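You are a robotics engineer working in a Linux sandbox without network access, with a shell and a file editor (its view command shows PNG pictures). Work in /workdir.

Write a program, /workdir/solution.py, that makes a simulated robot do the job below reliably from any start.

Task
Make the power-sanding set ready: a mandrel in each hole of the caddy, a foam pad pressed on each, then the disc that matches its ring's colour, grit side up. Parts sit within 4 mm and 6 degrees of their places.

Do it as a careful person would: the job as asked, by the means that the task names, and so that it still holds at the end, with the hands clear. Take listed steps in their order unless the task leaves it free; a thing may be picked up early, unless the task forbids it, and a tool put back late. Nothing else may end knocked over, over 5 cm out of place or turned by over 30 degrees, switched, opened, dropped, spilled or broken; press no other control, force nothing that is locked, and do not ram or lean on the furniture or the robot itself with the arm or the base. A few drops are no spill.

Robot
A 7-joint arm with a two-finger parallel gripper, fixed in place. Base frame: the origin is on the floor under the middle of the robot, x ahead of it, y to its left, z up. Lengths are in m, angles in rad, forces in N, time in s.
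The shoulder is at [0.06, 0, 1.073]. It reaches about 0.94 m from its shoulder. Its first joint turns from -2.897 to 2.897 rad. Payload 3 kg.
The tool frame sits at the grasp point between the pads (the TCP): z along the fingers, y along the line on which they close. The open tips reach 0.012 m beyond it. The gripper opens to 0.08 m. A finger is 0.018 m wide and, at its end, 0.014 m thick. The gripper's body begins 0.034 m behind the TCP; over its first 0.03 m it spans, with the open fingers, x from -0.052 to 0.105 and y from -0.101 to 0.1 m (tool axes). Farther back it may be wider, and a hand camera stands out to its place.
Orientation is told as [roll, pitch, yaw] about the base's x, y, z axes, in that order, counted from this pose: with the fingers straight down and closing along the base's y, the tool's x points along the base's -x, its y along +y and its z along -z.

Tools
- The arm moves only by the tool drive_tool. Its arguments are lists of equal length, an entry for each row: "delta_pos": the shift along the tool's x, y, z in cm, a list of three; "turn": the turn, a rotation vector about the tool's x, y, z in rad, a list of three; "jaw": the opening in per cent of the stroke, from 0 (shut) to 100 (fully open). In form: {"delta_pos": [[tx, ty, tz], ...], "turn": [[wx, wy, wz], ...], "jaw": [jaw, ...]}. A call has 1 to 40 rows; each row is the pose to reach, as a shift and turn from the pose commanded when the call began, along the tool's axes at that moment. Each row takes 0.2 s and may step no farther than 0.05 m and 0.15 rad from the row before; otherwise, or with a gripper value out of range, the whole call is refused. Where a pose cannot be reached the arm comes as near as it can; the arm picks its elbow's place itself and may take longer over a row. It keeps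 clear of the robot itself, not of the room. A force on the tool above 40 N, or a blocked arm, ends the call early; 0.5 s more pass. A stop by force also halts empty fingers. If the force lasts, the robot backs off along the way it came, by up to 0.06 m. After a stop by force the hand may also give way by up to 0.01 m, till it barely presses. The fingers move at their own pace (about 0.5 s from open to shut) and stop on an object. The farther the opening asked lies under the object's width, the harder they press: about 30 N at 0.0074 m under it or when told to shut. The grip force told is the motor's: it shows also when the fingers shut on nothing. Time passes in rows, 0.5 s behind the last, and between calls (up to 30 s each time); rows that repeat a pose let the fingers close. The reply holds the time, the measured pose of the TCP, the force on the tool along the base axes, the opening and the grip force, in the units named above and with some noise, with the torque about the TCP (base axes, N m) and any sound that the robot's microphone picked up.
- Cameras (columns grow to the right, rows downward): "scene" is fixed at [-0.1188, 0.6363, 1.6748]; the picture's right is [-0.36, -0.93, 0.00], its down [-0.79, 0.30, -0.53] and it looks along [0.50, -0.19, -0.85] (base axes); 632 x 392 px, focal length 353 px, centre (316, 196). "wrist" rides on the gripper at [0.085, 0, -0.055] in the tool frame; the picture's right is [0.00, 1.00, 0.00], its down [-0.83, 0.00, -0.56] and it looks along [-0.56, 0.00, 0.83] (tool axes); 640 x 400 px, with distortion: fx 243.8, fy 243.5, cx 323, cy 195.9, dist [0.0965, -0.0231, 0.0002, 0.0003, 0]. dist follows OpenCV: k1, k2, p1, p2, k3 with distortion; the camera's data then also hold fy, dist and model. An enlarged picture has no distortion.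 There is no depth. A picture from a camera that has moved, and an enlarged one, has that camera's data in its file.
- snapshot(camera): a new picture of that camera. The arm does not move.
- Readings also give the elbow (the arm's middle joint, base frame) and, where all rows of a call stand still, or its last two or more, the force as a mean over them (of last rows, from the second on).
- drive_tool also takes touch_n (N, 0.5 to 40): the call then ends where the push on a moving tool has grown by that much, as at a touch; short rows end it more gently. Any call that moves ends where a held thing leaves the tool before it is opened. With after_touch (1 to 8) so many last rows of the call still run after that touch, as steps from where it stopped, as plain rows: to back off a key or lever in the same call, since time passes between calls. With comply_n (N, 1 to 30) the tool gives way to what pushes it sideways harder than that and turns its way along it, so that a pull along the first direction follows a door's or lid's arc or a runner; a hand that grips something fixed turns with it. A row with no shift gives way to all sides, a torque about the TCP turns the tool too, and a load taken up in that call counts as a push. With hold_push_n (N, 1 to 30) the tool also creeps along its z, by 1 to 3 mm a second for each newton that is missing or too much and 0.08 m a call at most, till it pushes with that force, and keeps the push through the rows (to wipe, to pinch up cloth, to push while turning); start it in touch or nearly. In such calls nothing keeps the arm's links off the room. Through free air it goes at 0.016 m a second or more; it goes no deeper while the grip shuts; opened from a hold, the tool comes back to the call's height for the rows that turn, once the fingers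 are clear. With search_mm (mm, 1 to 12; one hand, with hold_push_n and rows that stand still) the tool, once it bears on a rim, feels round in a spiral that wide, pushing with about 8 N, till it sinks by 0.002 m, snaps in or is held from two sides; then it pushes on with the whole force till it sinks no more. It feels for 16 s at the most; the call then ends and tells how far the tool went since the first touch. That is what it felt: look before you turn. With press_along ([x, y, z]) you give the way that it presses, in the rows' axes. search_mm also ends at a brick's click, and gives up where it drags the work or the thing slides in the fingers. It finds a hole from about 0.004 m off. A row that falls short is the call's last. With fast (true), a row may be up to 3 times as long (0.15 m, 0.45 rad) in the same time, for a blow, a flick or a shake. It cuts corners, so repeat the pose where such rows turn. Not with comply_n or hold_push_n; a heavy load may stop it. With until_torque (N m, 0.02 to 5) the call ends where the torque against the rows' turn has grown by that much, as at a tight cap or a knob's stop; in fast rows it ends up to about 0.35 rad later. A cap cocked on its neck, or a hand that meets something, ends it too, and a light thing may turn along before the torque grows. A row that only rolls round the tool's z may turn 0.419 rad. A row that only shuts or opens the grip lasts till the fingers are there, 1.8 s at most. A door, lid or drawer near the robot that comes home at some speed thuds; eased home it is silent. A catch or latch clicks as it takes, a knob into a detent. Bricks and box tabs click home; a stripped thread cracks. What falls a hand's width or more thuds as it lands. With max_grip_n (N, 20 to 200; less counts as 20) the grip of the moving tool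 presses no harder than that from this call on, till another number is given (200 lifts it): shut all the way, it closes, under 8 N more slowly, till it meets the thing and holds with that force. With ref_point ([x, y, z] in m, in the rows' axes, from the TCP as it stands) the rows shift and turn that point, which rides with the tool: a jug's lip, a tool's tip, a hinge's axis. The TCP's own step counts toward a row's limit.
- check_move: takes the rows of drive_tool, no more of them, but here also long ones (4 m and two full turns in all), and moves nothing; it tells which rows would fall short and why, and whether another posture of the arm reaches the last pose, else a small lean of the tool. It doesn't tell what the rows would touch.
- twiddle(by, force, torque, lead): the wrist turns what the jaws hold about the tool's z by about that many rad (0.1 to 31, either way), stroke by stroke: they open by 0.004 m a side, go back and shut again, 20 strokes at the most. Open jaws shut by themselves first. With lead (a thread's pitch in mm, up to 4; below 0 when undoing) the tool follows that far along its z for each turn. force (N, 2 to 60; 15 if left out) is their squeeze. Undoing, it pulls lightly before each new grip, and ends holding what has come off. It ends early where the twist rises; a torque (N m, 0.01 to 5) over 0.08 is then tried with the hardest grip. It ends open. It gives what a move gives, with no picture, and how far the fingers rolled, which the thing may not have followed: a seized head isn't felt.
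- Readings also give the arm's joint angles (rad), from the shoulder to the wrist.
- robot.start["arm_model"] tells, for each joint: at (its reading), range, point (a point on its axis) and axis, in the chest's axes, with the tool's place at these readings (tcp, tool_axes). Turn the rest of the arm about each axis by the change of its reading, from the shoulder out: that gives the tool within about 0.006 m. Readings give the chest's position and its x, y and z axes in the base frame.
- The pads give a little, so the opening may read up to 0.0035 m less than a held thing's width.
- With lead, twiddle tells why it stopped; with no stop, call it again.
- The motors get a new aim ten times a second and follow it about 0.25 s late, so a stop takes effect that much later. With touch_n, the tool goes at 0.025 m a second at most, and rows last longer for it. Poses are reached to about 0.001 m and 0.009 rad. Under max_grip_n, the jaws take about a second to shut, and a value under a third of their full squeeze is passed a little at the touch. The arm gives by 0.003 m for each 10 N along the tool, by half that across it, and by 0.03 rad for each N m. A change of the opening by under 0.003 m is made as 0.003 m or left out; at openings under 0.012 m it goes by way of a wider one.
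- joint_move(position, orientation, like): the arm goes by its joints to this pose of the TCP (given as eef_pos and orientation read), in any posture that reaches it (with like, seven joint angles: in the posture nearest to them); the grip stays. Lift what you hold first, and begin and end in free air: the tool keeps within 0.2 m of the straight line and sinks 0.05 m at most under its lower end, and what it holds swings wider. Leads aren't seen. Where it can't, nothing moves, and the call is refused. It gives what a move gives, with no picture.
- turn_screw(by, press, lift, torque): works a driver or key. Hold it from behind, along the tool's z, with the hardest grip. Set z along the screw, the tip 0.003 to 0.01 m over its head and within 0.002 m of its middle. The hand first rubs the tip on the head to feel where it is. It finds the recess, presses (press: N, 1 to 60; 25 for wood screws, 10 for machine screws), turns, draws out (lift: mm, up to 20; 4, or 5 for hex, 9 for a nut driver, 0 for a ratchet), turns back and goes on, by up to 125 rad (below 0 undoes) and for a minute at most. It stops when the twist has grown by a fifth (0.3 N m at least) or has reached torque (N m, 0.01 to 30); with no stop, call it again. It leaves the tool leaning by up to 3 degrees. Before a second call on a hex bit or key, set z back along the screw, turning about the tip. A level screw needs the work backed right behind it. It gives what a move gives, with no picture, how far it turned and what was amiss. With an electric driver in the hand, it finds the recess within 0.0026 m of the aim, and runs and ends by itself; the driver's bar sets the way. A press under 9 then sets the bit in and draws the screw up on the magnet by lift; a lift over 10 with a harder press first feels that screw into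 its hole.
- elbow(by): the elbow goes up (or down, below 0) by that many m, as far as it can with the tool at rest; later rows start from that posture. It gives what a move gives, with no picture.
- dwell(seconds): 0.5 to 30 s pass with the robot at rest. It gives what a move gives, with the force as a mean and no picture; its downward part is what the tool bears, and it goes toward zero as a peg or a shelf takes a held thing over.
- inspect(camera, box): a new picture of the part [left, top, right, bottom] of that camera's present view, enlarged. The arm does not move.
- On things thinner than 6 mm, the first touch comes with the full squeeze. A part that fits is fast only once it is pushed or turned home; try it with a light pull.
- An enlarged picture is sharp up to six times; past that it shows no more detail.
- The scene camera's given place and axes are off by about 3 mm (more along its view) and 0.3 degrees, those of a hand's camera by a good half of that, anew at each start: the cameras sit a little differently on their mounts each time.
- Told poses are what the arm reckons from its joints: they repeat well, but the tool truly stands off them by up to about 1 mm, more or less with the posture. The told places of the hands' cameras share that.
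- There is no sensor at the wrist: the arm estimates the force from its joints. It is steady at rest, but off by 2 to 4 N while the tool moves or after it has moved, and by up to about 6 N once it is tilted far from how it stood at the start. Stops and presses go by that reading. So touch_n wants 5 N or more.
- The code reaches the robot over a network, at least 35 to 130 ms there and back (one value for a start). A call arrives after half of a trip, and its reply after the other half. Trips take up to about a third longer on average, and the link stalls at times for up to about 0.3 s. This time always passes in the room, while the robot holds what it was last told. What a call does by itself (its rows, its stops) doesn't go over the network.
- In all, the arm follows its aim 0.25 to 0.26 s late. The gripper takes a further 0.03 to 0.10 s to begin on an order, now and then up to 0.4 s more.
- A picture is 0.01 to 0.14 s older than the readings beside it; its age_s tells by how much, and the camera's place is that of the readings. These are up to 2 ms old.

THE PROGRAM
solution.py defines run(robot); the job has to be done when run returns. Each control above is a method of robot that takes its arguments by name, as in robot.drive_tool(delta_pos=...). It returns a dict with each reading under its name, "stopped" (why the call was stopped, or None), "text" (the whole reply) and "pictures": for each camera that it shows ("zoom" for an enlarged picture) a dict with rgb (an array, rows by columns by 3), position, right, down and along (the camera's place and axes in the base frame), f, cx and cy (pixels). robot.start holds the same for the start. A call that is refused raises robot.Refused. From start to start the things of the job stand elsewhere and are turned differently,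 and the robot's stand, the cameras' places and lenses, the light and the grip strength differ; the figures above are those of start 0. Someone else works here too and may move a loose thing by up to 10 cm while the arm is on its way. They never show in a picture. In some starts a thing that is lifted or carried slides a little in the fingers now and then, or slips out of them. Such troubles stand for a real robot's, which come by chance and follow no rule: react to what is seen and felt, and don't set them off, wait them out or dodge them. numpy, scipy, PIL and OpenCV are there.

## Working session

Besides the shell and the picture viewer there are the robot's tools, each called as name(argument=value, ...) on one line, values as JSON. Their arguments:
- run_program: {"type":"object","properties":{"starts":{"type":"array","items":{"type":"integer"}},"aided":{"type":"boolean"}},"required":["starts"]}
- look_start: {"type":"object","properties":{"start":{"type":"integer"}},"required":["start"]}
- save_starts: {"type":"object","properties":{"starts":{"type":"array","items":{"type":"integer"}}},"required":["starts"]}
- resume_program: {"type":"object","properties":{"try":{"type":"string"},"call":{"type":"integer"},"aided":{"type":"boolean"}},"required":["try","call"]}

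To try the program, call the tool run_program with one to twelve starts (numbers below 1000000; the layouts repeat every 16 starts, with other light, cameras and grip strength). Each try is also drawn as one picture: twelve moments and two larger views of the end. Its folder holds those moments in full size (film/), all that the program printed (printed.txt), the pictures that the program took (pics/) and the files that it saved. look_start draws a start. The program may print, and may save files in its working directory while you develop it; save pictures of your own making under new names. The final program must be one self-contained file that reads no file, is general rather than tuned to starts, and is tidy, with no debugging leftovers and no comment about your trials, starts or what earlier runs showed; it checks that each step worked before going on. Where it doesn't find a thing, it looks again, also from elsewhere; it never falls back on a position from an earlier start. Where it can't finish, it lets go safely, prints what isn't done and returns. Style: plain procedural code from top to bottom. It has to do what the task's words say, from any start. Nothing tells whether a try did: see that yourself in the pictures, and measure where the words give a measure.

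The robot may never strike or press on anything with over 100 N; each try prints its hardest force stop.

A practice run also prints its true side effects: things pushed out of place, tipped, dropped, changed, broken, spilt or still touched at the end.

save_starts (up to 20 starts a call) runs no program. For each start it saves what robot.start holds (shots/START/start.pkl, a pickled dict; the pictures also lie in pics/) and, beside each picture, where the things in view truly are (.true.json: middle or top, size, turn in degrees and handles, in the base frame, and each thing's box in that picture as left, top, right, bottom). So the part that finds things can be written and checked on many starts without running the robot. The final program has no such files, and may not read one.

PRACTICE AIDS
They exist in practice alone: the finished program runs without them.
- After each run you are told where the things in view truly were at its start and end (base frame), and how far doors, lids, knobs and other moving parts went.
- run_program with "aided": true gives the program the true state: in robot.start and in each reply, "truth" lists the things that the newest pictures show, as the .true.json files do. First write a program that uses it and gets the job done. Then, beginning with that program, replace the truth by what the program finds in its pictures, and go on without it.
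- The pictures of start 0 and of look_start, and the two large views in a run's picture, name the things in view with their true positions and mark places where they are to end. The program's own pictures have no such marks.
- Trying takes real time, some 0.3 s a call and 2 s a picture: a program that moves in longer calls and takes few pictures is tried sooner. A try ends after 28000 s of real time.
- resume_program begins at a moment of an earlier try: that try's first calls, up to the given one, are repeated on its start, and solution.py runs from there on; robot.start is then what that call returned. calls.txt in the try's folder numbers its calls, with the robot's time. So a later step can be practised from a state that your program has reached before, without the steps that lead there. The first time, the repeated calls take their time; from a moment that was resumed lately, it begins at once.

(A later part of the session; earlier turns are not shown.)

```bash
cd /workdir; cat src/d_move.py
```

```text
# ---------------------------------------------------------------- the hand and the room it needs

def hand_boxes(opening):
    """Boxes round the hand in the tool's frame, each with the spacing of its sample points: fingers first."""
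    boxes = []
    for side in (-1, 1):
        inner = side * opening / 2
        boxes += [([-FINGER_HALF, inner, -0.008], [FINGER_HALF, inner + side * 0.014, FINGER_END], 0.007),
                  ([-0.012, inner, -0.034], [0.012, inner + side * 0.028, -0.008], 0.01)]
    return boxes + [([-0.054, -0.105, -0.11], [0.035, 0.105, -0.032], 0.02),
                    ([0.035, -0.028, -0.11], [0.11, 0.028, -0.031], 0.02),
                    ([-0.075, -0.1, -0.26], [0.075, 0.1, -0.11], 0.05)]


def hand_points(opening):
    points = []
    for low, high, spacing in hand_boxes(opening):
        lines = [np.linspace(a, b, int(np.ceil(abs(b - a) / spacing)) + 1) for a, b in zip(low, high)]
        cloud = np.stack(np.meshgrid(*lines), -1).reshape(-1, 3)
        points.append(cloud[(np.isclose(cloud, low) | np.isclose(cloud, high)).any(1)])
    return np.vstack(points)


def fingertips(job):
    """Points along the inner edges of the fingers' ends, in the tool's frame."""
    half = job.reading["gripper_width"] / 2
    return np.array([[x, y, FINGER_END] for x in np.linspace(-FINGER_HALF, FINGER_HALF, 7) for y in (-half, half)])


def part_block(part):
    points = part_points(part)
    centre = (points.min(0) + points.max(0)) / 2
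    return block([*centre[:2], points[:, 2].max()], radius=np.linalg.norm((points - centre)[:, :2], axis=1).max())


def obstacles(job, spare=()):
    """All that stands on the table, as blocks, but for the parts to spare."""
    parts = job.loose + [part for stack in job.stacks for part in stack]
    blocks = [block([0, 0, job.table], half=[2, 2]), *job.trays]
    if job.caddy is not None:
        blocks.append(caddy_block(job))
    blocks += [part_block(part) for part in parts if not any(part is other for other in spare)]
    if job.card:
        blocks.append(block(job.card.centre + 0.015 * UP, job.card.yaw, job.card.half, 0.005, job.card.slope))
    return blocks


def clearances(blocks, points, positions, axes):
    """The gap between points on the hand and each block, for each pose of the hand: [block, pose]."""
    cloud = np.einsum("pij,nj->pni", axes, points) + positions[:, None]
    near = [thing for thing in blocks if gaps_to(thing, positions).min() < 0.3]
    return np.array([gaps_to(thing, cloud).min(1) for thing in near] + [np.ones(len(positions))])


def stretch_of(position, axes):
    """How far the wrist is from the shoulder with the tool at this pose."""
    wrist = position - 0.207 * axes[:, 2] - SHOULDER
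    return np.hypot(wrist @ axes[:, 2], np.linalg.norm(np.cross(wrist, axes[:, 2])) - 0.088)


def coordinates(position, axes):
    """A pose as its position, its tilt and its yaw, which is counted within the wrist's range."""
    tilt = swing(-axes[:, 2])
    level = turn(-tilt) @ axes @ DOWN
    middle = azimuth(position) + WRIST_MIDDLE
    yaw = middle + (np.arctan2(level[1, 0], level[0, 0]) - middle + np.pi) % (2 * np.pi) - np.pi
    return np.array([*position, *tilt, yaw])


def pose_at(values):
    return values[:3], turn(values[3:6]) @ turn(values[6] * UP) @ DOWN


def rotation_between(axes, other):
    return Rotation.from_matrix(axes.T @ other).as_rotvec()


def leaning(point, lean):
    """A grip: an upright thing with its top at this point of the tool's frame, the hand leaning against it."""
    return Record(top=np.array(point, float), axis=np.array([-np.sin(lean), 0.0, -np.cos(lean)]))


def best_pose(job, grip, top, axis, opening, blocks, prefer=None):
    """The hand's best pose that brings a grip onto top and axis, of all turns about that axis; None if none is."""
    upright = turn(-swing(DOWN @ grip.axis)) @ DOWN
    prefer = coordinates(job.position, job.axes)[6] - azimuth(job.position) if prefer is None else prefer
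    options = []
    for spin in np.radians(np.arange(0, 360, 7.5)):
        axes = turn(swing(axis)) @ turn(spin * UP) @ upright
        position = top - axes @ grip.top
        yaw = coordinates(position, axes)[6] - azimuth(position)
        stretch = stretch_of(position, axes)
        failed = any(np.linalg.norm(position - other.position) < 0.03
                     and np.linalg.norm(rotation_between(axes, other.axes)) < 0.3 for other in job.out_of_reach)
        if REACH[0] < stretch < REACH[1] and abs(yaw - WRIST_MIDDLE) < WRIST_RANGE and axes[2, 2] < -0.4 and not failed:
            wrist_bend = 1.5 * (stretch - 0.15) - np.arcsin(axes[:, 2] @ heading(azimuth(position)))
            cost = (np.exp((stretch - REACH[1]) / 0.005) + 3 * max(0.2 - wrist_bend, 0) + 0.08 * abs(yaw - prefer)
                    + 0.02 * (yaw - WRIST_MIDDLE) ** 2 + 8 * axes[2, 1] ** 2)
            options.append(Record(position=position, axes=axes, cost=cost))
    if not options:
        return None
    gaps = clearances(blocks, hand_points(opening), np.array([option.position for option in options]),
                      np.array([option.axes for option in options]))
    for option, crowding, gap in zip(options, 2 * np.exp(-np.maximum(gaps, -0.03) / 0.003).sum(0), gaps.min(0)):
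        option.cost, option.gap = option.cost + crowding, gap
    best = min(options, key=lambda option: option.cost)
    return best if best.gap > -0.003 else None


# ---------------------------------------------------------------- moving

def note(job, reply):
    job.reading = reply
    job.position = np.array(reply["eef_pos"], float)
    job.axes = Rotation.from_euler("xyz", reply["orientation"]).as_matrix() @ DOWN


def rows_to(job, poses):
    turns = [np.zeros(3)]
    for _, axes in poses:
        short = rotation_between(job.axes, axes)
        turns.append(min(short, short - 2 * np.pi * unit(short + 1e-9), key=lambda way: np.linalg.norm(way - turns[-1])))
    return dict(delta_pos=[(100 * (position - job.position) @ job.axes).tolist() for position, _ in poses],
                turn=np.array(turns[1:]).tolist(), jaw=[100 * job.jaw / STROKE] * len(poses))


def drive(job, poses, **options):
    """Runs the tool through these poses. Returns whether it went all the way."""
    for first in range(0, len(poses), 20):
        batch = poses[first:first + 20]
        note(job, job.robot.drive_tool(**rows_to(job, batch), **options))
        if job.reading["stopped"] or np.linalg.norm(job.position - batch[-1][0]) > 0.015:
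            return False
    return True


def steps_through(stations, step):
    """Coordinates that lead on from the first station through the others, and rest at the last."""
    steps = []
    for start, end in zip(stations, stations[1:]):
        change = np.abs(end - start)
        count = int(np.ceil(max(np.linalg.norm(change[:3]) / step, (np.linalg.norm(change[3:6]) + change[6]) / 0.115)))
        steps += list(np.linspace(start, end, count + 1)[1:])
    return np.array([*steps, stations[-1]])


def move(job, position, axes=None, step=0.04, **options):
    """Goes straight to a pose."""
    stations = [coordinates(job.position, job.axes), coordinates(position, job.axes if axes is None else axes)]
    return drive(job, [pose_at(values) for values in steps_through(stations, step)], **options)


def stay(job, rows=3, **options):
    """Keeps the pose that is commanded, for the jaws to move or for a steady reading of the force."""
    drive(job, [(job.position, job.axes)] * rows, **options)
    return np.array(job.reading.get("mean force", job.reading["force"]))


def set_jaw(job, *openings):
    """Takes the jaws through these openings, with the hand at rest."""
    job.jaw = openings[-1]
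    rows = rows_to(job, [(job.position, job.axes)] * (len(openings) + 3))
    rows["jaw"][:len(openings)] = [100 * float(opening) / STROKE for opening in openings]
    note(job, job.robot.drive_tool(**rows))


def way_to(job, position, axes, radius):
    """Poses that lead to a pose, drawn in to a radius about the shoulder and lifted over what stands on the way.

    A part is carried low, so that it falls only a little way if it slips.
    """
    stations = np.repeat([coordinates(job.position, job.axes), coordinates(position, axes)], 2, axis=0)
    for station in stations[1:3]:
        station[:2] += (SHOULDER[:2] - station[:2]) * max(0, 1 - radius / np.linalg.norm(station[:2] - SHOULDER[:2]))
    way = np.vstack([stations[0], steps_through(stations, 0.035)])
    points, floor = hand_points(job.jaw), job.table + 0.06
    if job.held:
        way[:-1, 2] = stations[:, 2].min()
        points = np.vstack([points, part_points(job.held)])
        floor = floor if job.held.kind == "mandrel" else job.table + 0.025
    cloud = np.array([points @ frame.T + place for place, frame in map(pose_at, way)])
    needed = np.zeros(len(way))
    for thing in [*obstacles(job), block(floor * UP, half=[2, 2])]:
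        beside, above = offsets_from(thing, cloud)
        lifts = np.where(beside < MARGIN, MARGIN * np.hypot(1, thing.slope) - above, -1).max(1)
        needed = np.maximum(needed, way[:, 2] + lifts)
    heights = np.maximum(way[:, 2], maximum_filter1d(needed, 3))
    way[:, 2] = np.minimum(np.maximum.accumulate(heights), np.maximum.accumulate(heights[::-1])[::-1])
    return [pose_at(values) for values in steps_through([stations[0], *way], 0.045)]


def can_reach(job, poses):
    return "would fall short" not in job.robot.check_move(**rows_to(job, poses[::-(len(poses) // 40 + 1)][::-1]))


def high_pose(job, direction, radius=0.56, lean=-0.22):
    """A pose high over the table, above everything on it."""
    position = np.array([*(SHOULDER + radius * heading(direction))[:2], job.table + 0.39])
    return position, turn(direction * UP) @ DOWN @ turn([0, -lean, 0])


def mend_posture(job):
    """If the arm has wound itself up, unwinds it high over the table. Returns whether it did."""
    direction, joints = azimuth(job.position), job.reading["joint angles"]
    if abs(joints[0] - direction) < 1.2 and abs(joints[4]) < 1.8:
        return False
    position, axes = high_pose(job, direction)
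    if not drive(job, way_to(job, position, axes, 0.56)):
        move(job, np.array([*job.position[:2], position[2]]))
    try:
        note(job, job.robot.joint_move(position=position.tolist(), like=[direction, 0.2, 0.0, 1.6, 0.0, 1.5, 0.0],
                                       orientation=Rotation.from_matrix(axes @ DOWN).as_euler("xyz").tolist()))
    except job.robot.Refused:
        return False
    return True


def travel(job, position, axes, goal=None):
    """Goes to a pose, or as near above it as is clear, if the arm can then go on to the goal.

    Returns whether the hand got there.
    """
    goal = goal or Record(position=position, axes=axes)
    for _ in range(2):
        ways = [way_to(job, position, axes, radius) for radius in (1.0, 0.7, 0.55)]
        for way in sorted(ways, key=lambda way: len(way) + 100 * max(place[2] for place, _ in way)):
            if can_reach(job, [*way, (goal.position, goal.axes)]):
                return drive(job, way)
        if not mend_posture(job):
            break
    job.out_of_reach.append(goal)
    return False


# ---------------------------------------------------------------- looking

def hand_camera(job):
    """The hand's camera as it stands now, without a picture."""
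    return Record(**{**vars(job.camera), "eye": job.position + job.axes @ job.camera.eye, "axes": job.camera.axes @ job.axes.T})


def look(job, point=None, size=0.048):
    """A picture from the hand's camera, enlarged round a point if one is given, with the fingers masked."""
    if point is None:
        reply = job.robot.snapshot(camera="wrist")
    else:
        camera = hand_camera(job)
        limit = np.array(camera.clear.shape[::-1])
        pixels = project(camera, point + size * spokes(unit(camera.eye - point), 12))
        low = np.clip(pixels.min(0), 0, limit - 60)
        reply = job.robot.inspect(camera="wrist", box=np.int32([*low, *np.clip(pixels.max(0), low + 60, limit)]).tolist())
    picture = reply["pictures"]["wrist" if point is None else "zoom"]
    job.axes = Rotation.from_matrix(camera_axes(picture).T @ job.camera.axes).as_matrix()
    job.position = picture["position"] - job.axes @ job.camera.eye
    view = make_view(picture, job.gain, job.mount)
    for low, high, _ in hand_boxes(job.reading["gripper_width"])[:4]:
        hide(view, box_corners(low, high) @ job.axes.T + job.position)
    if job.card and point is None:
        hide(view, card_corners(job.card))
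    return view


def without(view, parts):
    """A view with these parts masked."""
    view = Record(**{**vars(view), "clear": view.clear.copy()})
    for part in parts:
        hide(view, part_points(part))
    return view


def in_hand(job):
    """The held part, in the base frame, as a list: empty if there is none."""
    held = job.held
    return [Record(kind=held.kind, top=job.position + job.axes @ held.top, axis=job.axes @ held.axis)] if held else []


def look_from(job, point, distance, lean=0.0, prefer=None):
    """Brings the hand's camera over a point, with the point well clear of the fingers in its picture."""
    ray = np.array([-np.sin(0.42), 0.0, np.cos(0.42)])
    for more in (0.0, 0.05, 0.1, 0.16):
        for change in (0.0, -0.3, 0.3, -0.6):
            grip = leaning(job.camera.eye + (distance + more) * ray, lean + change)
            pose = best_pose(job, grip, point, UP, job.jaw, obstacles(job), prefer)
            if pose and pose.gap > 0.015 and travel(job, pose.position, pose.axes):
                return True
    return False
```

```bash
cd /workdir; cat src/e_job.py
```

```text
# ---------------------------------------------------------------- getting to know the table

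def overview(job, direction, radius=0.56, lean=-0.22):
    mend_posture(job)
    travel(job, *high_pose(job, direction, radius, lean))
    return look(job)


def locate_caddy(job):
    """The caddy's rough pose from the first pictures, else from a look round with the hand; or None."""
    centre, heights = SHOULDER + [0.4, 0.1, 0.0], np.arange(0.66, 0.92, 0.03)
    for camera in ("scene", "wrist"):
        pose, share = search_caddy(make_view(job.robot.start["pictures"][camera]), centre, 0.75, heights)
        if share > 0.7:
            return pose
    for direction in azimuth(job.position) + np.array([0, -0.6, -1.2, -1.8, 0.6, 1.2]):
        pose, share = search_caddy(overview(job, np.clip(direction, -2, 2)), centre, 0.75, heights)
        if share > 0.7:
            return pose
    return None


def set_caddy(job, pose):
    job.caddy, job.table = pose, pose[2] - CADDY_HEIGHT


def follow_caddy(job, view):
    """Checks the caddy's place, and follows it with what stands on it if it has moved. Returns whether it was seen."""
    view = without(view, in_hand(job))

    def fit(pose):
        stacked = [Record(kind=kind, top=top_at(place, kind), axis=UP)
                   for place, stack in zip(hole_places(pose), job.stacks) for kind in KINDS[:len(stack)]]
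        return fit_caddy([without(view, stacked)], pose, 0.005, 0.001)

    pose, share = fit(job.caddy)
    if share < 0.7:
        pose, share = fit(search_caddy(view, job.caddy, 0.3, [job.caddy[2]])[0])
    if share < 0.7:
        return False
    pose[2:] = job.caddy[2], job.caddy[3] + (pose[3] - job.caddy[3] + np.pi / 2) % np.pi - np.pi / 2
    shifts = hole_places(pose) - hole_places(job.caddy)
    if np.linalg.norm(shifts, axis=1).max() > 0.002:
        job.caddy = pose
        for shift, stack in zip(shifts, job.stacks):
            for part in stack:
                part.top = part.top + shift
    return True


def is_stacked(job, view, part):
    """Whether a part that a view shows is one of those that are already in their places."""
    return any(np.linalg.norm(at_height(view, middle_of(part), middle_of(other)[2]) - middle_of(other)) < 0.008
               for stack in job.stacks for other in stack if other.kind == part.kind)


def take_stock(job, view, centre, half):
    """Brings the list of loose parts up to date with what a view shows."""
    for part in spot_parts(job, view, centre, half):
        middle = middle_of(part)
        if is_stacked(job, view, part):
            continue
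        same = [other for other in job.loose if other.kind == part.kind and np.linalg.norm(middle_of(other) - middle) < 0.035]
        if not same:
            job.loose.append(part)
        elif part.trust > same[0].trust or (np.linalg.norm((middle_of(same[0]) - middle)[:2]) > 0.02 and part.share > 0.8):
            vars(same[0]).update(vars(part))


def survey(job):
    """Looks over the whole table, from other places each time, and lists the trays and the loose parts anew."""
    job.surveys += 1
    views = [overview(job, azimuth(job.caddy) + direction, radius, lean)
             for direction, radius, lean in STATIONS[(job.surveys - 1) % len(STATIONS)]]
    follow_caddy(job, views[0])
    if job.outline is None:
        job.outline, job.trays = find_table(job, views), find_trays(job, views)
    job.loose = []
    for view in views:
        take_stock(job, view, view.eye, 0.4)


def look_round(job, point):
    """Looks for loose parts about a point, from nearby and from three sides."""
    mend_posture(job)
    for prefer in (-1.0, 0.9, 2.8):
        if look_from(job, np.array([*point[:2], job.caddy[2]]), 0.24, -0.15, prefer):
            take_stock(job, look(job), point, 0.25)


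def study_table(job):
    """Finds the caddy, the colours of its rings, the card and the camera's true place. Returns whether it could."""
    pose = locate_caddy(job)
    if pose is None:
        return False
    set_caddy(job, pose)
    move(job, np.array([*job.position[:2], max(job.position[2], job.table + 0.36)]))
    ahead = azimuth(pose)
    view = overview(job, ahead, np.clip(np.linalg.norm((pose[:3] - SHOULDER)[:2]), 0.42, 0.56))
    pose, share = search_caddy(view, pose, 0.3, pose[2] + np.array([-0.03, 0.0, 0.03]))
    if share < 0.7:
        return False
    set_caddy(job, pose)
    job.gain = job.gain * read_rings([view], pose)[1]
    views = [look(job)]
    for direction, radius in ((0.0, 0.62), (0.0, 0.7), (0.45, 0.62), (-0.45, 0.62)):
        views.append(overview(job, ahead + direction, radius))
        job.card = find_card(job, views)
        if job.card:
            break

    views = []
    for yaw, lean in ((-1.2, 0.0), (0.0, 0.25), (0.0, -0.45), (1.4, 0.0), (2.8, 0.0)):
        look_from(job, pose[:3], 0.25, lean, yaw)
        views.append(look(job))
    pose, mount, share = fit_mount(views, pose)
    if share < 0.8:
        return False
    set_caddy(job, pose)
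    job.mount = mount
    job.rings, gain = read_rings(views, pose)
    job.gain = job.gain * gain
    return True


def forget(job, part):
    job.loose = [other for other in job.loose if other is not part]


# ---------------------------------------------------------------- picking up

def grip_for(kind, lean, style):
    """Where a part sits in the leaning hand: deep, shallow, or flat with the fingertips above its underside."""
    if style != "flat":
        grip = leaning([0, 0, GRIP_DEPTH[kind] if style == "deep" else 0.01], lean)
        depth = THICKNESS[kind] / 2
    else:
        grip = leaning([0.004 * np.sign(lean) if kind == "disc" else 0, 0, 0.008], lean)
        depth = (THICKNESS[kind] - (0.0022 if kind == "pad" else 0.001)
                 - (FINGER_END - grip.top[2]) * np.cos(lean) - (FINGER_HALF - abs(grip.top[0])) * abs(np.sin(lean)))
    return Record(kind=kind, top=grip.top + depth * grip.axis, axis=grip.axis)


def grips_for(job, part):
    """The grips that suit the way in which a part rests, each with its cost, the cheapest first."""
    tilt = angle_between(part.axis, UP)
    if 0.45 < tilt < np.pi - 0.45:
        styles, leans = ["deep", "shallow"], [*LEANS, *STEEP_LEANS]
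    elif tilt < 0.45 and (part.kind == "mandrel" or (part.kind == "disc" and 0.018 < part.top[2] - job.table < 0.03)):
        styles, leans = ["deep", "flat"], LEANS
    else:
        styles, leans = ["flat"], LEANS
    grips = []
    for rank, style in enumerate(styles):
        for lean in leans:
            upright = grip_for(part.kind, lean, style)
            for grip in [upright, part_at(part.kind, middle_of(upright), -upright.axis)][:1 + (tilt > 1)]:
                grip.cost = 1.5 * angle_between(grip.axis, -UP) ** 2 + 0.5 * rank
                if part_points(grip)[:, 2].min() > -0.031:
                    grips.append(grip)
    return sorted(grips, key=lambda grip: grip.cost)


def top_at(place, kind):
    """Where the top of a part belongs over the hole at this place."""
    return place + sum(RISE[other] for other in KINDS[:KINDS.index(kind) + 1]) * UP


def seat_of(job, hole):
    """Where the top of the next part at a hole belongs."""
    stack = job.stacks[hole]
    return (stack[-1].top if stack else hole_places(job.caddy)[hole]) + RISE[KINDS[len(stack)]] * UP


def holes_for(job, part):
    """The holes that are ready for this part, the farthest first."""
    holes = [hole for hole, stack in enumerate(job.stacks)
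             if len(stack) == KINDS.index(part.kind) and (part.kind != "disc" or job.rings[hole] == part.colour)]
    return sorted(holes, key=lambda hole: -np.linalg.norm(seat_of(job, hole) - SHOULDER))


def plan_placing(job, part, grip):
    """The best pose, with its hole, in which the hand can seat a part that it holds in this grip; or None."""
    poses = []
    for hole in holes_for(job, part):
        pose = best_pose(job, grip, seat_of(job, hole), UP, RELEASE, obstacles(job, [part, *job.stacks[hole]]))
        if pose:
            pose.hole, pose.cost = hole, pose.cost + job.misses[hole]
            poses.append(pose)
            if pose.cost < 0.4:
                break
    return min(poses, key=lambda pose: pose.cost, default=None)


def plan_grasp(job, part):
    """The best pose in which to take a part: if possible one that lets it be seated without a new grip. Or None."""
    best = None
    for opening, toll in ((OPEN, 0.0), (RELEASE, 2.5)):
        for grip in grips_for(job, part):
            if best and toll + grip.cost > best.cost:
                break
            grasp = best_pose(job, grip, part.top, part.axis, opening, obstacles(job, [part]))
            if grasp is None or (best and toll + grip.cost + grasp.cost > best.cost):
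                continue
            placing = plan_placing(job, part, grip)
            grasp.grip, grasp.opening = grip, opening
            grasp.cost += toll + grip.cost + (placing.cost if placing else 8)
            if best is None or grasp.cost < best.cost:
                best = grasp
    return best


def remeasure(job, part, views):
    """Measures a loose part anew, by the last two views if they agree. Returns whether it is still there."""
    fit = measure_part(job, views[-2:], part)
    if fit.share < 0.75 and len(views) > 1:
        fit = max(fit, measure_part(job, views[-1:], part), key=lambda fit: fit.share)
    if fit.share < 0.6 or is_stacked(job, views[-1], fit):
        return False
    vars(part).update(vars(fit))
    return True


def aligned(job, grip, top, axis):
    """The pose nearest to the hand's present one that brings a grip onto top and axis."""
    now = job.axes @ grip.axis
    side = np.cross(now, axis)
    axes = turn(side * angle_between(now, axis) / max(np.linalg.norm(side), 1e-9)) @ job.axes
    return top - axes @ grip.top, axes


def grasp_holds(job, part, grasp):
    """Whether a planned grasp still suits the part as it was last measured."""
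    position, axes = aligned(job, grasp.grip, part.top, part.axis)
    gap = clearances(obstacles(job, [part]), hand_points(grasp.opening), position[None], axes[None]).min()
    return (np.linalg.norm(position - grasp.position) < 0.02 and np.linalg.norm(rotation_between(axes, grasp.axes)) < 0.15
            and gap > min(grasp.gap, 0.002) - 0.002 and stretch_of(position, axes) < REACH[1] + 0.002)


def reach_for(job, part, views):
    """Brings the open fingers round a loose part, measuring it on the way down. Returns the grip, or None."""
    for _ in range(5):
        grasp = plan_grasp(job, part)
        if grasp is None:
            return None
        job.jaw = grasp.opening
        if not travel(job, grasp.position + 0.05 * UP - 0.05 * grasp.axes[:, 2], grasp.axes, grasp):
            continue
        for height in (0.03, 0.0):
            views.append(look(job, middle_of(part)))
            if not remeasure(job, part, views):
                forget(job, part)
                return None
            if not grasp_holds(job, part, grasp):
                break
            position, axes = aligned(job, grasp.grip, part.top, part.axis)
            move(job, position + height * UP, axes, touch_n=8)
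        else:
            seen = fit_part([look(job, middle_of(part))], part, 0.004, (0.004, 0.004, 0.001, 0.03, 0.03))
            if seen.share > 0.5 and np.linalg.norm(job.position - position) < 0.004:
                move(job, position + (seen.top - part.top) * [1, 1, 0], axes)
                return grasp.grip
            move(job, job.position + 0.06 * UP)
    return None


def is_holding(job):
    return job.reading["gripper_force"] > 2


def measure_held(job):
    """Measures how the part sits in the fingers. Returns whether it is still held."""
    part = in_hand(job)[0]
    view = look(job, middle_of(part), 0.038)
    part = in_hand(job)[0]
    across, width, spread = job.axes[:, 1], None, (0.0005, 0.0005, 0.003, 0.06, 0.03)
    if part.kind != "disc":
        width = job.reading["gripper_width"] + 0.0004 + 2e-5 * job.reading["gripper_force"]
        spread = (0.0006, 0.0005, 0.003, 0.05 if part.kind == "mandrel" else 0.01, 0.02)
    starts = [part_at(part.kind, middle_of(part), turn(roll * np.cross(across, part.axis)) @ part.axis)
              for roll in ((0, -0.06, 0.06) if part.kind == "mandrel" else (0,))]
    best = max((fit_part([view], start, 0.003, spread, across, width) for start in starts), key=lambda fit: fit.share)
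    if best.share < 0.85:
        stay(job, 2)
        aside = np.cross(across, unit(part.top - view.eye))
        for shift, tilt in [(shift, tilt) for tilt in (0, -0.2, 0.2, -0.45, 0.45) for shift in (0, -0.003, 0.003)]:
            start = part_at(part.kind, middle_of(part) + shift * aside, turn(tilt * across) @ part.axis)
            fit = fit_part([view], start, 0.004, (0.002, 0.0005, 0.004, spread[3], 0.1), across, width)
            if fit.share > best.share + 0.06:
                best = fit
    if best.share > 0.45:
        job.held.top, job.held.axis = (best.top - job.position) @ job.axes, best.axis @ job.axes
    return is_holding(job)


def pick_up(job, part, views):
    """Takes a loose part and lifts it. Returns whether the fingers closed on it."""
    grip = reach_for(job, part, views)
    if grip is None:
        return False
    set_jaw(job, GRIP[part.kind])
    stay(job)
    if not is_holding(job):
        let_go(job)
        return False
    forget(job, part)
    job.held = Record(kind=part.kind, colour=part.colour, top=grip.top, axis=grip.axis)
    move(job, job.position + 0.02 * UP, step=0.01)
    return True


def let_go(job):
    job.held = None
    set_jaw(job, *np.arange(RELEASE, job.jaw + 0.003, -0.004)[::-1], RELEASE)
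    move(job, job.position + 0.05 * UP, step=0.025)
    job.jaw = OPEN


def free_spot(job):
    """A place on the bare table, within easy reach, that has room all round."""
    spots = level_grid(np.array([*job.position[:2], job.table]), 0.6, 0.02).reshape(-1, 3)
    spots = spots[np.abs(np.linalg.norm((spots - SHOULDER)[:, :2], axis=1) - 0.6) < 0.15]
    room = np.min([gaps_to(thing, spots - UP) for thing in obstacles(job)[1:]]
                  + [[inside_table(job, spot) - 0.03 for spot in spots]], axis=0)
    return spots[np.argmax(np.minimum(room, 0.1) - 0.05 * np.linalg.norm(spots - job.position, axis=1))]


def set_aside(job):
    """Sets the held part down on a free spot, as nearly upright as the hand can turn it, and lets go."""
    spot = free_spot(job) + 0.001 * UP
    points = np.vstack([part_points(job.held), fingertips(job)])
    grips = [leaning(np.zeros(3), lean) for lean in np.radians(np.arange(-60, 50, 2))]
    for grip in sorted(grips, key=lambda grip: angle_between(grip.axis, job.held.axis)):
        grip.top = points[np.argmin(points @ grip.axis)]
        pose = best_pose(job, grip, spot, UP, RELEASE, obstacles(job))
        if pose and pose.gap > 0 and travel(job, pose.position + 0.03 * UP, pose.axes, pose):
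            move(job, pose.position, pose.axes, 0.01, touch_n=6)
            break
        if not is_holding(job):
            break
    let_go(job)


# ---------------------------------------------------------------- seating

def measure_seat(job, hole):
    """Where the held part's top belongs at a hole, by a close look at the ring or the topmost part; or None."""
    stack, place = job.stacks[hole], hole_places(job.caddy)[hole]
    view = look(job, stack[-1].top if stack else place, 0.05)
    view = without(view, in_hand(job))
    if stack:
        fit = fit_part([view], Record(kind=stack[-1].kind, top=stack[-1].top, axis=UP), 0.003, (0.004, 0.004, 0.0015, 0.02, 0.02))
        place, share = fit.top - (stack[-1].top - stack[0].top) * [0.5, 0.5, 0], fit.share
    else:
        place, share = fit_edges([view], lambda values, _: ring_edges([values]), place,
                                 [0.005, 0.005, 0.0015], np.geomspace(0.005, 0.0005, 7))
    return place + RISE[KINDS[len(stack)]] * UP if share > 0.5 else None


def lower_mandrel(job, position, axes):
    """Puts the held mandrel's shank into the hole under it, feeling for the hole if it bears on the rim.

    Returns whether the shank is in.
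    """
    entry = position + (SHANK - 0.005) * UP
    free = stay(job, 2)
    move(job, entry, axes, 0.004)
    if stay(job, 2)[2] - free[2] > 4.5 or job.position[2] > entry[2] + 0.0012:
        move(job, job.position + 0.002 * UP)
        stay(job, 4, hold_push_n=8, search_mm=5, press_along=(-UP @ job.axes).tolist())
    if job.position[2] < entry[2] + 0.002:
        move(job, np.array([*job.position[:2], position[2] - 0.001]), step=0.005, touch_n=10)
    return job.position[2] < entry[2] - 0.005


def lower_flat(job, position, axes, top):
    """Sets a pad or a disc down, but keeps the fingertips off the face that it is to rest on."""
    tips = fingertips(job) @ axes.T + position - top
    room = tips[np.linalg.norm(tips[:, :2], axis=1) < 0.027, 2].min(initial=1.0) + RISE[job.held.kind]
    move(job, position + max(-0.001, 0.0005 - room) * UP, axes, 0.002, touch_n=6)


def seat(job):
    """Carries the held part to its place and sets it down there. Returns the hole, or None."""
    lift = (SHANK if job.held.kind == "mandrel" else 0.0) * UP
    for _ in range(4):
        pose = measure_held(job) and plan_placing(job, job.held, job.held)
        if not pose:
            return None
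        aside = 0.04 * unit(np.cross(pose.axes[:, 1], UP))
        if not travel(job, pose.position + lift + 0.025 * UP + aside, pose.axes, pose):
            continue
        planned = seat_of(job, pose.hole)
        if not follow_caddy(job, look(job)):
            look_from(job, job.caddy[:3], 0.3)
            follow_caddy(job, look(job))
            continue
        if np.linalg.norm(seat_of(job, pose.hole) - planned) > 0.015:
            continue
        top = measure_seat(job, pose.hole)
        if top is None:
            job.misses[pose.hole] += 1
            continue
        for height in (0.014, 0.007):
            if not measure_held(job):
                return None
            position, axes = aligned(job, job.held, top, UP)
            move(job, position + lift + height * UP, axes, 0.025)
        if job.held.kind != "mandrel":
            lower_flat(job, position, axes, top)
            return pose.hole
        move(job, position + lift + 0.003 * UP, axes)
        if lower_mandrel(job, position, axes):
            return pose.hole
        move(job, np.array([*job.position[:2], position[2] + SHANK + 0.02]), step=0.01)
    return None


def is_seated(job, hole, part):
    """Measures a part at a hole, from elsewhere too if in doubt. Returns whether it sits straight in its place."""
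    place = top_at(hole_places(job.caddy)[hole], part.kind)
    for prefer in (None, 0.0, 1.6):
        if prefer is not None:
            look_from(job, place, 0.16, 0.0, prefer)
            follow_caddy(job, look(job))
            place = top_at(hole_places(job.caddy)[hole], part.kind)
        view = look(job, place)
        fit = fit_part([view], Record(kind=part.kind, top=place, axis=UP), 0.004, (0.004, 0.004, 0.003, 0.05, 0.05))
        if (fit.share > 0.6 and face_colour(view, fit) == part.colour and np.linalg.norm((fit.top - place)[:2]) < 0.003
                and abs(fit.top[2] - place[2]) < 0.003 and angle_between(fit.axis, UP) < np.radians(4.5)):
            part.top, part.axis = fit.top, fit.axis
            return True
    return False


def press(job, hole):
    """Presses the topmost part at a hole with the shut fingertips. Returns whether the full push was felt."""
    part = job.stacks[hole][-1]
    for lean in LEANS[:7]:
        grip = leaning([0, 0, FINGER_END], lean)
        pose = best_pose(job, grip, part.top - 0.001 * UP, UP, 0.0, obstacles(job, job.stacks[hole]))
        if pose and pose.cost < 1.5:
            break
    else:
        return False
    pose.position += FINGER_HALF * abs(np.sin(lean)) * UP
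    job.jaw = 0.0
    if not travel(job, pose.position + 0.035 * UP, pose.axes, pose):
        return False
    move(job, pose.position + 0.007 * UP, pose.axes)
    free = stay(job, 3)
    move(job, pose.position, pose.axes, 0.004)
    stay(job, 14, hold_push_n=PRESS + float(np.clip(free[2], -2, 5)), press_along=(-UP @ job.axes).tolist())
    push, sunk = stay(job, 3)[2] - free[2], pose.position[2] - job.position[2]
    move(job, pose.position + 0.01 * UP, step=0.002)
    job.jaw = OPEN
    move(job, pose.position + 0.07 * UP, step=0.02)
    return push > 0.8 * PRESS and abs(sunk) < 0.004


def make_fast(job, hole, part):
    """Checks a part that lies at a hole and presses it on. Returns whether it is in its place and fast."""
    if not is_seated(job, hole, part):
        return False
    forget(job, part)
    job.stacks[hole].append(part)
    if part.kind == "mandrel" or (any(press(job, hole) for _ in range(3)) and is_seated(job, hole, part)):
        return True
    job.stacks[hole].pop()
    return False


def fit_one(job, part):
    """Takes one loose part to its place, makes it fast and checks it."""
    job.attempts.append(middle_of(part))
    mend_posture(job)
    look_from(job, middle_of(part), 0.19)
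    take_stock(job, look(job), part.top, 0.18)
    views = [look(job, middle_of(part), 0.055)]
    if not remeasure(job, part, views):
        forget(job, part)
        return
    for hole in holes_for(job, part):
        if np.linalg.norm(seat_of(job, hole) - part.top) < 0.005 and make_fast(job, hole, part):
            return
    if not pick_up(job, part, views):
        return
    hole = seat(job)
    if hole is None and is_holding(job):
        set_aside(job)
    else:
        let_go(job)
    if hole is None or not make_fast(job, hole, part):
        look_round(job, job.position)


def next_part(job, kind):
    """The loose part to take next: one that lies on the caddy, then those that need room for a leaning hand."""
    def rank(part):
        tries = sum(np.linalg.norm(place - middle_of(part)) < 0.02 for place in job.attempts)
        awkward = angle_between(part.axis, UP) + 5 * max(0.0, np.linalg.norm((part.top - SHOULDER)[:2]) - 0.77)
        return tries, gaps_to(caddy_block(job), part.top - UP) > 0, -awkward if awkward > 0.15 else np.linalg.norm(part.top - job.caddy[:3])

    parts = [part for part in job.loose if part.kind == kind and holes_for(job, part) and rank(part)[0] < 4]
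    return min(parts, key=rank, default=None)


def fit_all(job, kind):
    """Fits parts of one kind until no hole is ready for one, or until none can be found."""
    searches = 0
    while any(len(stack) == KINDS.index(kind) for stack in job.stacks) and searches < 4 and len(job.attempts) < 80:
        part = next_part(job, kind)
        if part is not None:
            fit_one(job, part)
            continue
        if searches % 2:
            look_round(job, job.caddy[:3])
        else:
            survey(job)
        searches += 1


def check_stacks(job):
    """Looks at the top of every stack once more, and strikes off what is no longer in its place."""
    for hole, stack in enumerate(job.stacks):
        if stack and look_from(job, stack[-1].top, 0.16) and not is_seated(job, hole, stack[-1]):
            stack.pop()


def run(robot):
    job = Record(robot=robot, jaw=OPEN, held=None, gain=1.0, mount=np.zeros(6), table=robot.start["eef_pos"][2] - 0.3,
                 caddy=None, card=None, outline=None, trays=[], loose=[], stacks=[[] for _ in HOLES],
                 misses=[0 for _ in HOLES], out_of_reach=[], attempts=[], surveys=0)
    note(job, robot.start)
    job.camera = make_view(robot.start["pictures"]["wrist"])
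    job.camera.eye, job.camera.axes = (job.camera.eye - job.position) @ job.axes, job.camera.axes @ job.axes
    if not any(study_table(job) for _ in range(3)):
        print("Not done: the caddy was not found.")
        return
    survey(job)
    for _ in range(2):
        for kind in KINDS:
            fit_all(job, kind)
        check_stacks(job)
        if all(len(stack) == len(KINDS) for stack in job.stacks):
            break
    travel(job, *high_pose(job, azimuth(job.caddy)))
    for colour, stack in zip(job.rings, job.stacks):
        if len(stack) < len(KINDS):
            print(f"Not done: the {colour} ring lacks its {', '.join(KINDS[len(stack):])}.")
```

```bash
cd /workdir; cat src/z_dev.py; cat build.sh; cat tmp/drop.py; cat tmp/sum.sh tmp/lg.sh tmp/ed.py
```

```text
# ---- development log (not part of the final program)
import json as _json, time as _time, traceback as _tb
_DROP = {}; _rng = np.random.default_rng()
_T = []; _LOG = []; _J = [None]; _N = [0]
def _log(*a): _LOG.append('[%d] ' % _N[0] + ' '.join(str(x) for x in a))
def _f(v, k=1e3): return np.round(np.array(v) * k, 1).tolist()
def _tilt(a): return round(np.degrees(angle_between(a, UP)), 1)
_TR = {'mandrel': 'sanding mandrel', 'pad': 'foam pad', 'disc': 'abrasive disc'}
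def _true(kind, top, axis):
    mid = top - axis * (0.0235 if kind == 'mandrel' else THICKNESS[kind] / 2)
    T = [t for t in _T if t['name'] == _TR[kind]]
    if not T: return ''
    t = min(T, key=lambda t: np.linalg.norm(mid - t['centre']))
    if np.linalg.norm(mid - t['centre']) > 0.03: return ''
    return 'ERR %s truetilt %s' % (_f(mid - t['centre']), t['tilt'])
class _Robot:
    def __init__(s, r): s._r = r; s.start = r.start; s.Refused = r.Refused
    def __getattr__(s, name):
        def call(**k):
            _N[0] += 1
            if name == 'drive_tool' and _DROP and _J[0].held and is_holding(_J[0]) and len(k) == 3:
                way = np.linalg.norm(np.diff([[0, 0, 0]] + k['delta_pos'], axis=0), axis=1) / 100
                hits = np.flatnonzero(_rng.random(len(way)) < _DROP.get(_J[0].held.kind, 0) * (way + 0.004) * (way > 0.001))
                if len(hits):
                    n = hits[0]
                    k = dict(delta_pos=k['delta_pos'][:n + 1] + [k['delta_pos'][n]] * 3, turn=k['turn'][:n + 1] + [k['turn'][n]] * 3, jaw=k['jaw'][:n] + [68 if _J[0].held.kind != 'disc' else 70] * 4)
                    r = s._r.drive_tool(**k); r['stopped'] = 'INJECTED DROP of %s' % _J[0].held.colour
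                    _log('  STOP', r['stopped'], r['eef_pos'], r.get('heard'))
                    return r
            r = getattr(s._r, name)(**k)
            if name == 'check_move':
                if 'would fall short' in r: _log('  check_move', len(k['jaw']), r['text'][17:40], r['text'][r['text'].index('('):][:110])
                return r
            if name == 'joint_move': _log('  JOINT_MOVE', r['joint angles'])
            if r.get('truth'): _T[:] = r['truth']
            extra = {q: r[q] for q in r if 'sound' in q or 'hear' in q}
            if r.get('stopped') or extra: _log('  STOP', name, (r['stopped'] or '')[:110], extra, r.get('eef_pos'), r.get('gripper_width'))
            return r
        return call
def _wrap(name, show):
    f = globals()[name]
    def g(*a, **k):
        r = f(*a, **k); m = show(r, *a, **k)
        if m: _log(name, m)
        return r
    globals()[name] = g
_last = [None]
_fp = fit_part
_nf = [0]; _best = [0]
def fit_part(*a, **k):
    r = _fp(*a, **k); _last[0] = r; _nf[0] += 1; _best[0] = max(_best[0], r.share); return r
_wrap('note', lambda r, job, reply: _J.__setitem__(0, job))
_wrap('study_table', lambda r, job: 'FAILED' if not r else 'caddy %s %s card %s' % (_f(job.caddy), ''.join(c[0] for c in job.rings), bool(job.card)))
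_wrap('plan_grasp', lambda r, job, p: '%s %s at %s tilt %s -> ' % (p.kind, p.colour, _f(p.top), _tilt(p.axis)) + ('None' if r is None else 'lean %.0f yaw %.0f gap %.1f stretch %.3f cost %.2f' % (np.degrees(np.arctan2(-r.grip.axis[0], -r.grip.axis[2])), np.degrees(coordinates(r.position, r.axes)[6] - azimuth(r.position)), r.gap * 1e3, stretch_of(r.position, r.axes), r.cost)))
_wrap('measure_part', lambda r, *a: _last.__setitem__(0, r))
_hsv = [None]
_wrap('median_colour', lambda r, *a: _hsv.__setitem__(0, np.round(r, 2).tolist()))
_wrap('remeasure', lambda r, job, p, v: '  %s %s %d views share %.2f at %s tilt %s %s' % (r, p.colour, len(v), _last[0].share, _f(p.top), _tilt(p.axis), _true(p.kind, p.top, p.axis)))
_wrap('grasp_holds', lambda r, *a: None if r else '  no')
_wrap('reach_for', lambda r, job, p, v: '  %s share %.2f q %s' % (r is not None, _last[0].share, _f(job.reading['joint angles'], 1)))
_wrap('measure_held', lambda r, job: '  %s%s share %.2f top %s axis %s w %.1f f %.0f %s' % (r, ' MULTI' if _nf[0] > 3 else '', _best[0], _f(job.held.top), _f(job.held.axis[:2], 57.3), job.reading['gripper_width'] * 1e3, job.reading['gripper_force'], _true(job.held.kind, job.position + job.axes @ job.held.top, job.axes @ job.held.axis)))
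_wrap('measure_seat', lambda r, job, h: '  hole %d %s' % (h, None if r is None else _f(r - seat_of(job, h))))
_aim = [None]
_wrap('measure_seat', lambda r, job, h: _aim.__setitem__(0, r))
def _bias(r, job, h, p):
    if _aim[0] is None or _last[0].share < .6: return None
    y = unit(job.axes[:, 1] * [1, 1, 0]); x = np.cross(UP, y); d = _last[0].top - _aim[0]; e = _aim[0] - top_at(hole_places(job.caddy)[h], p.kind); _aim[0] = None
    return 'BIAS %s %.2f %.2f %.2f aim %.2f %.2f %.2f lean %.0f' % (p.kind, 1e3 * d @ x, 1e3 * d @ y, 1e3 * d[2], 1e3 * e @ x, 1e3 * e @ y, 1e3 * e[2], np.degrees(np.arcsin(job.axes[2, 0])))
_wrap('is_seated', _bias)
_wrap('lower_mandrel', lambda r, job, p, a: '  %s off %s' % (r, _f(job.position - p)))
_wrap('lower_flat', lambda r, job, p, a, t: '  off %s' % _f(job.position - p))
_wrap('is_seated', lambda r, job, h, p: '  %s hole %d share %.2f off %s tilt %s %s' % (r, h, _last[0].share, _f(_last[0].top - top_at(hole_places(job.caddy)[h], p.kind)), _tilt(_last[0].axis), _true(p.kind, _last[0].top, _last[0].axis)))
_wrap('press', lambda r, job, h: '  %s' % r)
_wrap('travel', lambda r, job, p, a, g=None: None if r else 'FAILED to %s at %s q %s' % (_f(p), _f(job.position), _f(job.reading['joint angles'], 1)))
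_wrap('survey', lambda r, job: 'loose %s stacks %s trays %d' % ([sum(p.kind == k for p in job.loose) for k in KINDS], [len(s) for s in job.stacks], len(job.trays)))
_wrap('look_round', lambda r, job, p: 'loose %s' % [sum(p.kind == k for p in job.loose) for k in KINDS])
_cs = [None]
_wrap('fit_caddy', lambda r, *a: _cs.__setitem__(0, r))
_wrap('follow_caddy', lambda r, job, v: '  %s share %.2f moved %.1f' % (r, _cs[0][1], 1e3 * np.linalg.norm(hole_places(_cs[0][0]) - hole_places(job.caddy), axis=1).max()) + (' NOW %s' % _f(job.caddy) if _cs[0][0] is job.caddy else ''))
_wrap('set_aside', lambda r, job: 'at %s' % _f(job.position))
_wrap('seat', lambda r, job: None if r is not None else 'FAILED holding %s at %s' % (is_holding(job), _f(job.position)))
_wrap('mend_posture', lambda r, job: None)
_wrap('stay', lambda r, job, rows=3, **k: k and '  %s F %s z %.4f' % (list(k), _f(r, 1), job.position[2]))
import pickle as _pk, copy as _cp
_DUMP = []
_lk = look
def look(job, *a, **k):
    v = _lk(job, *a, **k); _nf[0] = 0; _best[0] = 0
    _DUMP.append(_cp.deepcopy(dict(call=_N[0], who=_tb.extract_stack()[-2].name, truth=list(_T), reading={q: job.reading[q] for q in ('gripper_width', 'gripper_force')},
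                      job={q: x for q, x in vars(job).items() if q not in ('robot', 'reading', 'camera')})))
    return v
_run = run
def run(robot):
    t0 = _time.process_time()
    try:
        _run(_Robot(robot))
    except Exception:
        _log(_tb.format_exc()); print(_tb.format_exc()[-600:])
    finally:
        _log('stacks', [len(s) for s in _J[0].stacks])
        _log('end: clock', _J[0].reading['clock'], 'cpu %.0f' % (_time.process_time() - t0))
        if _T: _log('RESULT', _judge())
        open('log.txt', 'w').write('\n'.join(_LOG) + '\n')
        _pk.dump(_DUMP, open('dump.pkl', 'wb'))
def _judge():
    out = []; job = _J[0]
    lists = [e['truth'] for e in _DUMP[::-1][:14]]
    c = [t for T in lists for t in T if t['name'] == 'mandrel caddy'][0]; y = np.radians(c['yaw'])
    worst = 0; tilt = 0
    for place in hole_places(np.array([*(np.array(c['centre']) + 0.008 * heading(y + np.pi / 2)), y])):
        row = ''
        for kind, z in zip(KINDS, (0.776, 0.805, 0.8135)):
            near = [t for T in lists for t in T if t['name'] == _TR[kind] and np.linalg.norm(np.array(t['centre'])[:2] - place[:2]) < 0.02]
            if not near: row += '?'; continue
            e = np.linalg.norm(np.array(near[0]['centre']) - [*place[:2], z]); worst = max(worst, e); tilt = max(tilt, near[0]['tilt'])
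            row += str(min(9, int(round(e * 1e3))))
        out.append(row)
    return '%s worst %.1f mm %d deg' % (' '.join(out), worst * 1e3, tilt)
#!/bin/sh
# ./build.sh dev -> with logging appendix;  ./build.sh -> final program
cd /workdir
if [ "$1" = dev ]; then cat src/[a-y]_*.py src/z_dev.py $2 > solution.py; else cat src/[a-y]_*.py > solution.py; fi
python3 -m py_compile solution.py && rm -rf __pycache__ && wc -l solution.py
_DROP.update(mandrel=0.4, pad=0.4, disc=0.4)
#!/bin/sh
# sum.sh RUN : one line of results and the notable events of each try
for d in $(ls -d /workdir/runs/$1* | sort -t t -k3 -n); do
 echo "== $(basename $d) $(grep -h 'RESULT\|end:\|^\[[0-9]*] stacks' $d/log.txt | cut -d' ' -f2- | tr '\n' ' ') multi $(grep -c MULTI $d/log.txt) search $(grep -c search_mm $d/log.txt) replans $(grep -c 'grasp_holds' $d/log.txt)"
 grep -h "FAILED\|False\|JOINT\|heard\|set_aside\|None$\|NOW\|Error\|check_move\|STOP" $d/log.txt | grep -v "changed by as much\|it sank and bears\|travel FAILED\|seat FAILED holding False\|measure_held   False" | sed "s/the commanded pose[^{]*//; s/drive_tool stopped in//; s/   */ /g" | cut -c1-${2:-150} | head -${3:-12}
done
#!/bin/sh
# lg.sh RUN from to
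awk -v a=$2 -v b=$3 '{n=substr($1,2,length($1)-2)+0; if(n>=a&&n<=b) print}' $(ls -d /workdir/runs/$1* | tail -1)/log.txt | sed 's/the commanded pose[^{]*//; s/stopped in row//; s/drive_tool//; s/   */ /g' | cut -c1-${4:-190}
def sub(f,old,new):
    f='/workdir/src/'+f; s=open(f).read(); assert s.count(old)==1,(f,old,s.count(old)); open(f,'w').write(s.replace(old,new))
def between(f,start,end,new):
    f='/workdir/src/'+f; s=open(f).read(); a=s.index(start); b=s.index(end,a) if end else len(s); open(f,'w').write(s[:a]+new+s[b:])
```

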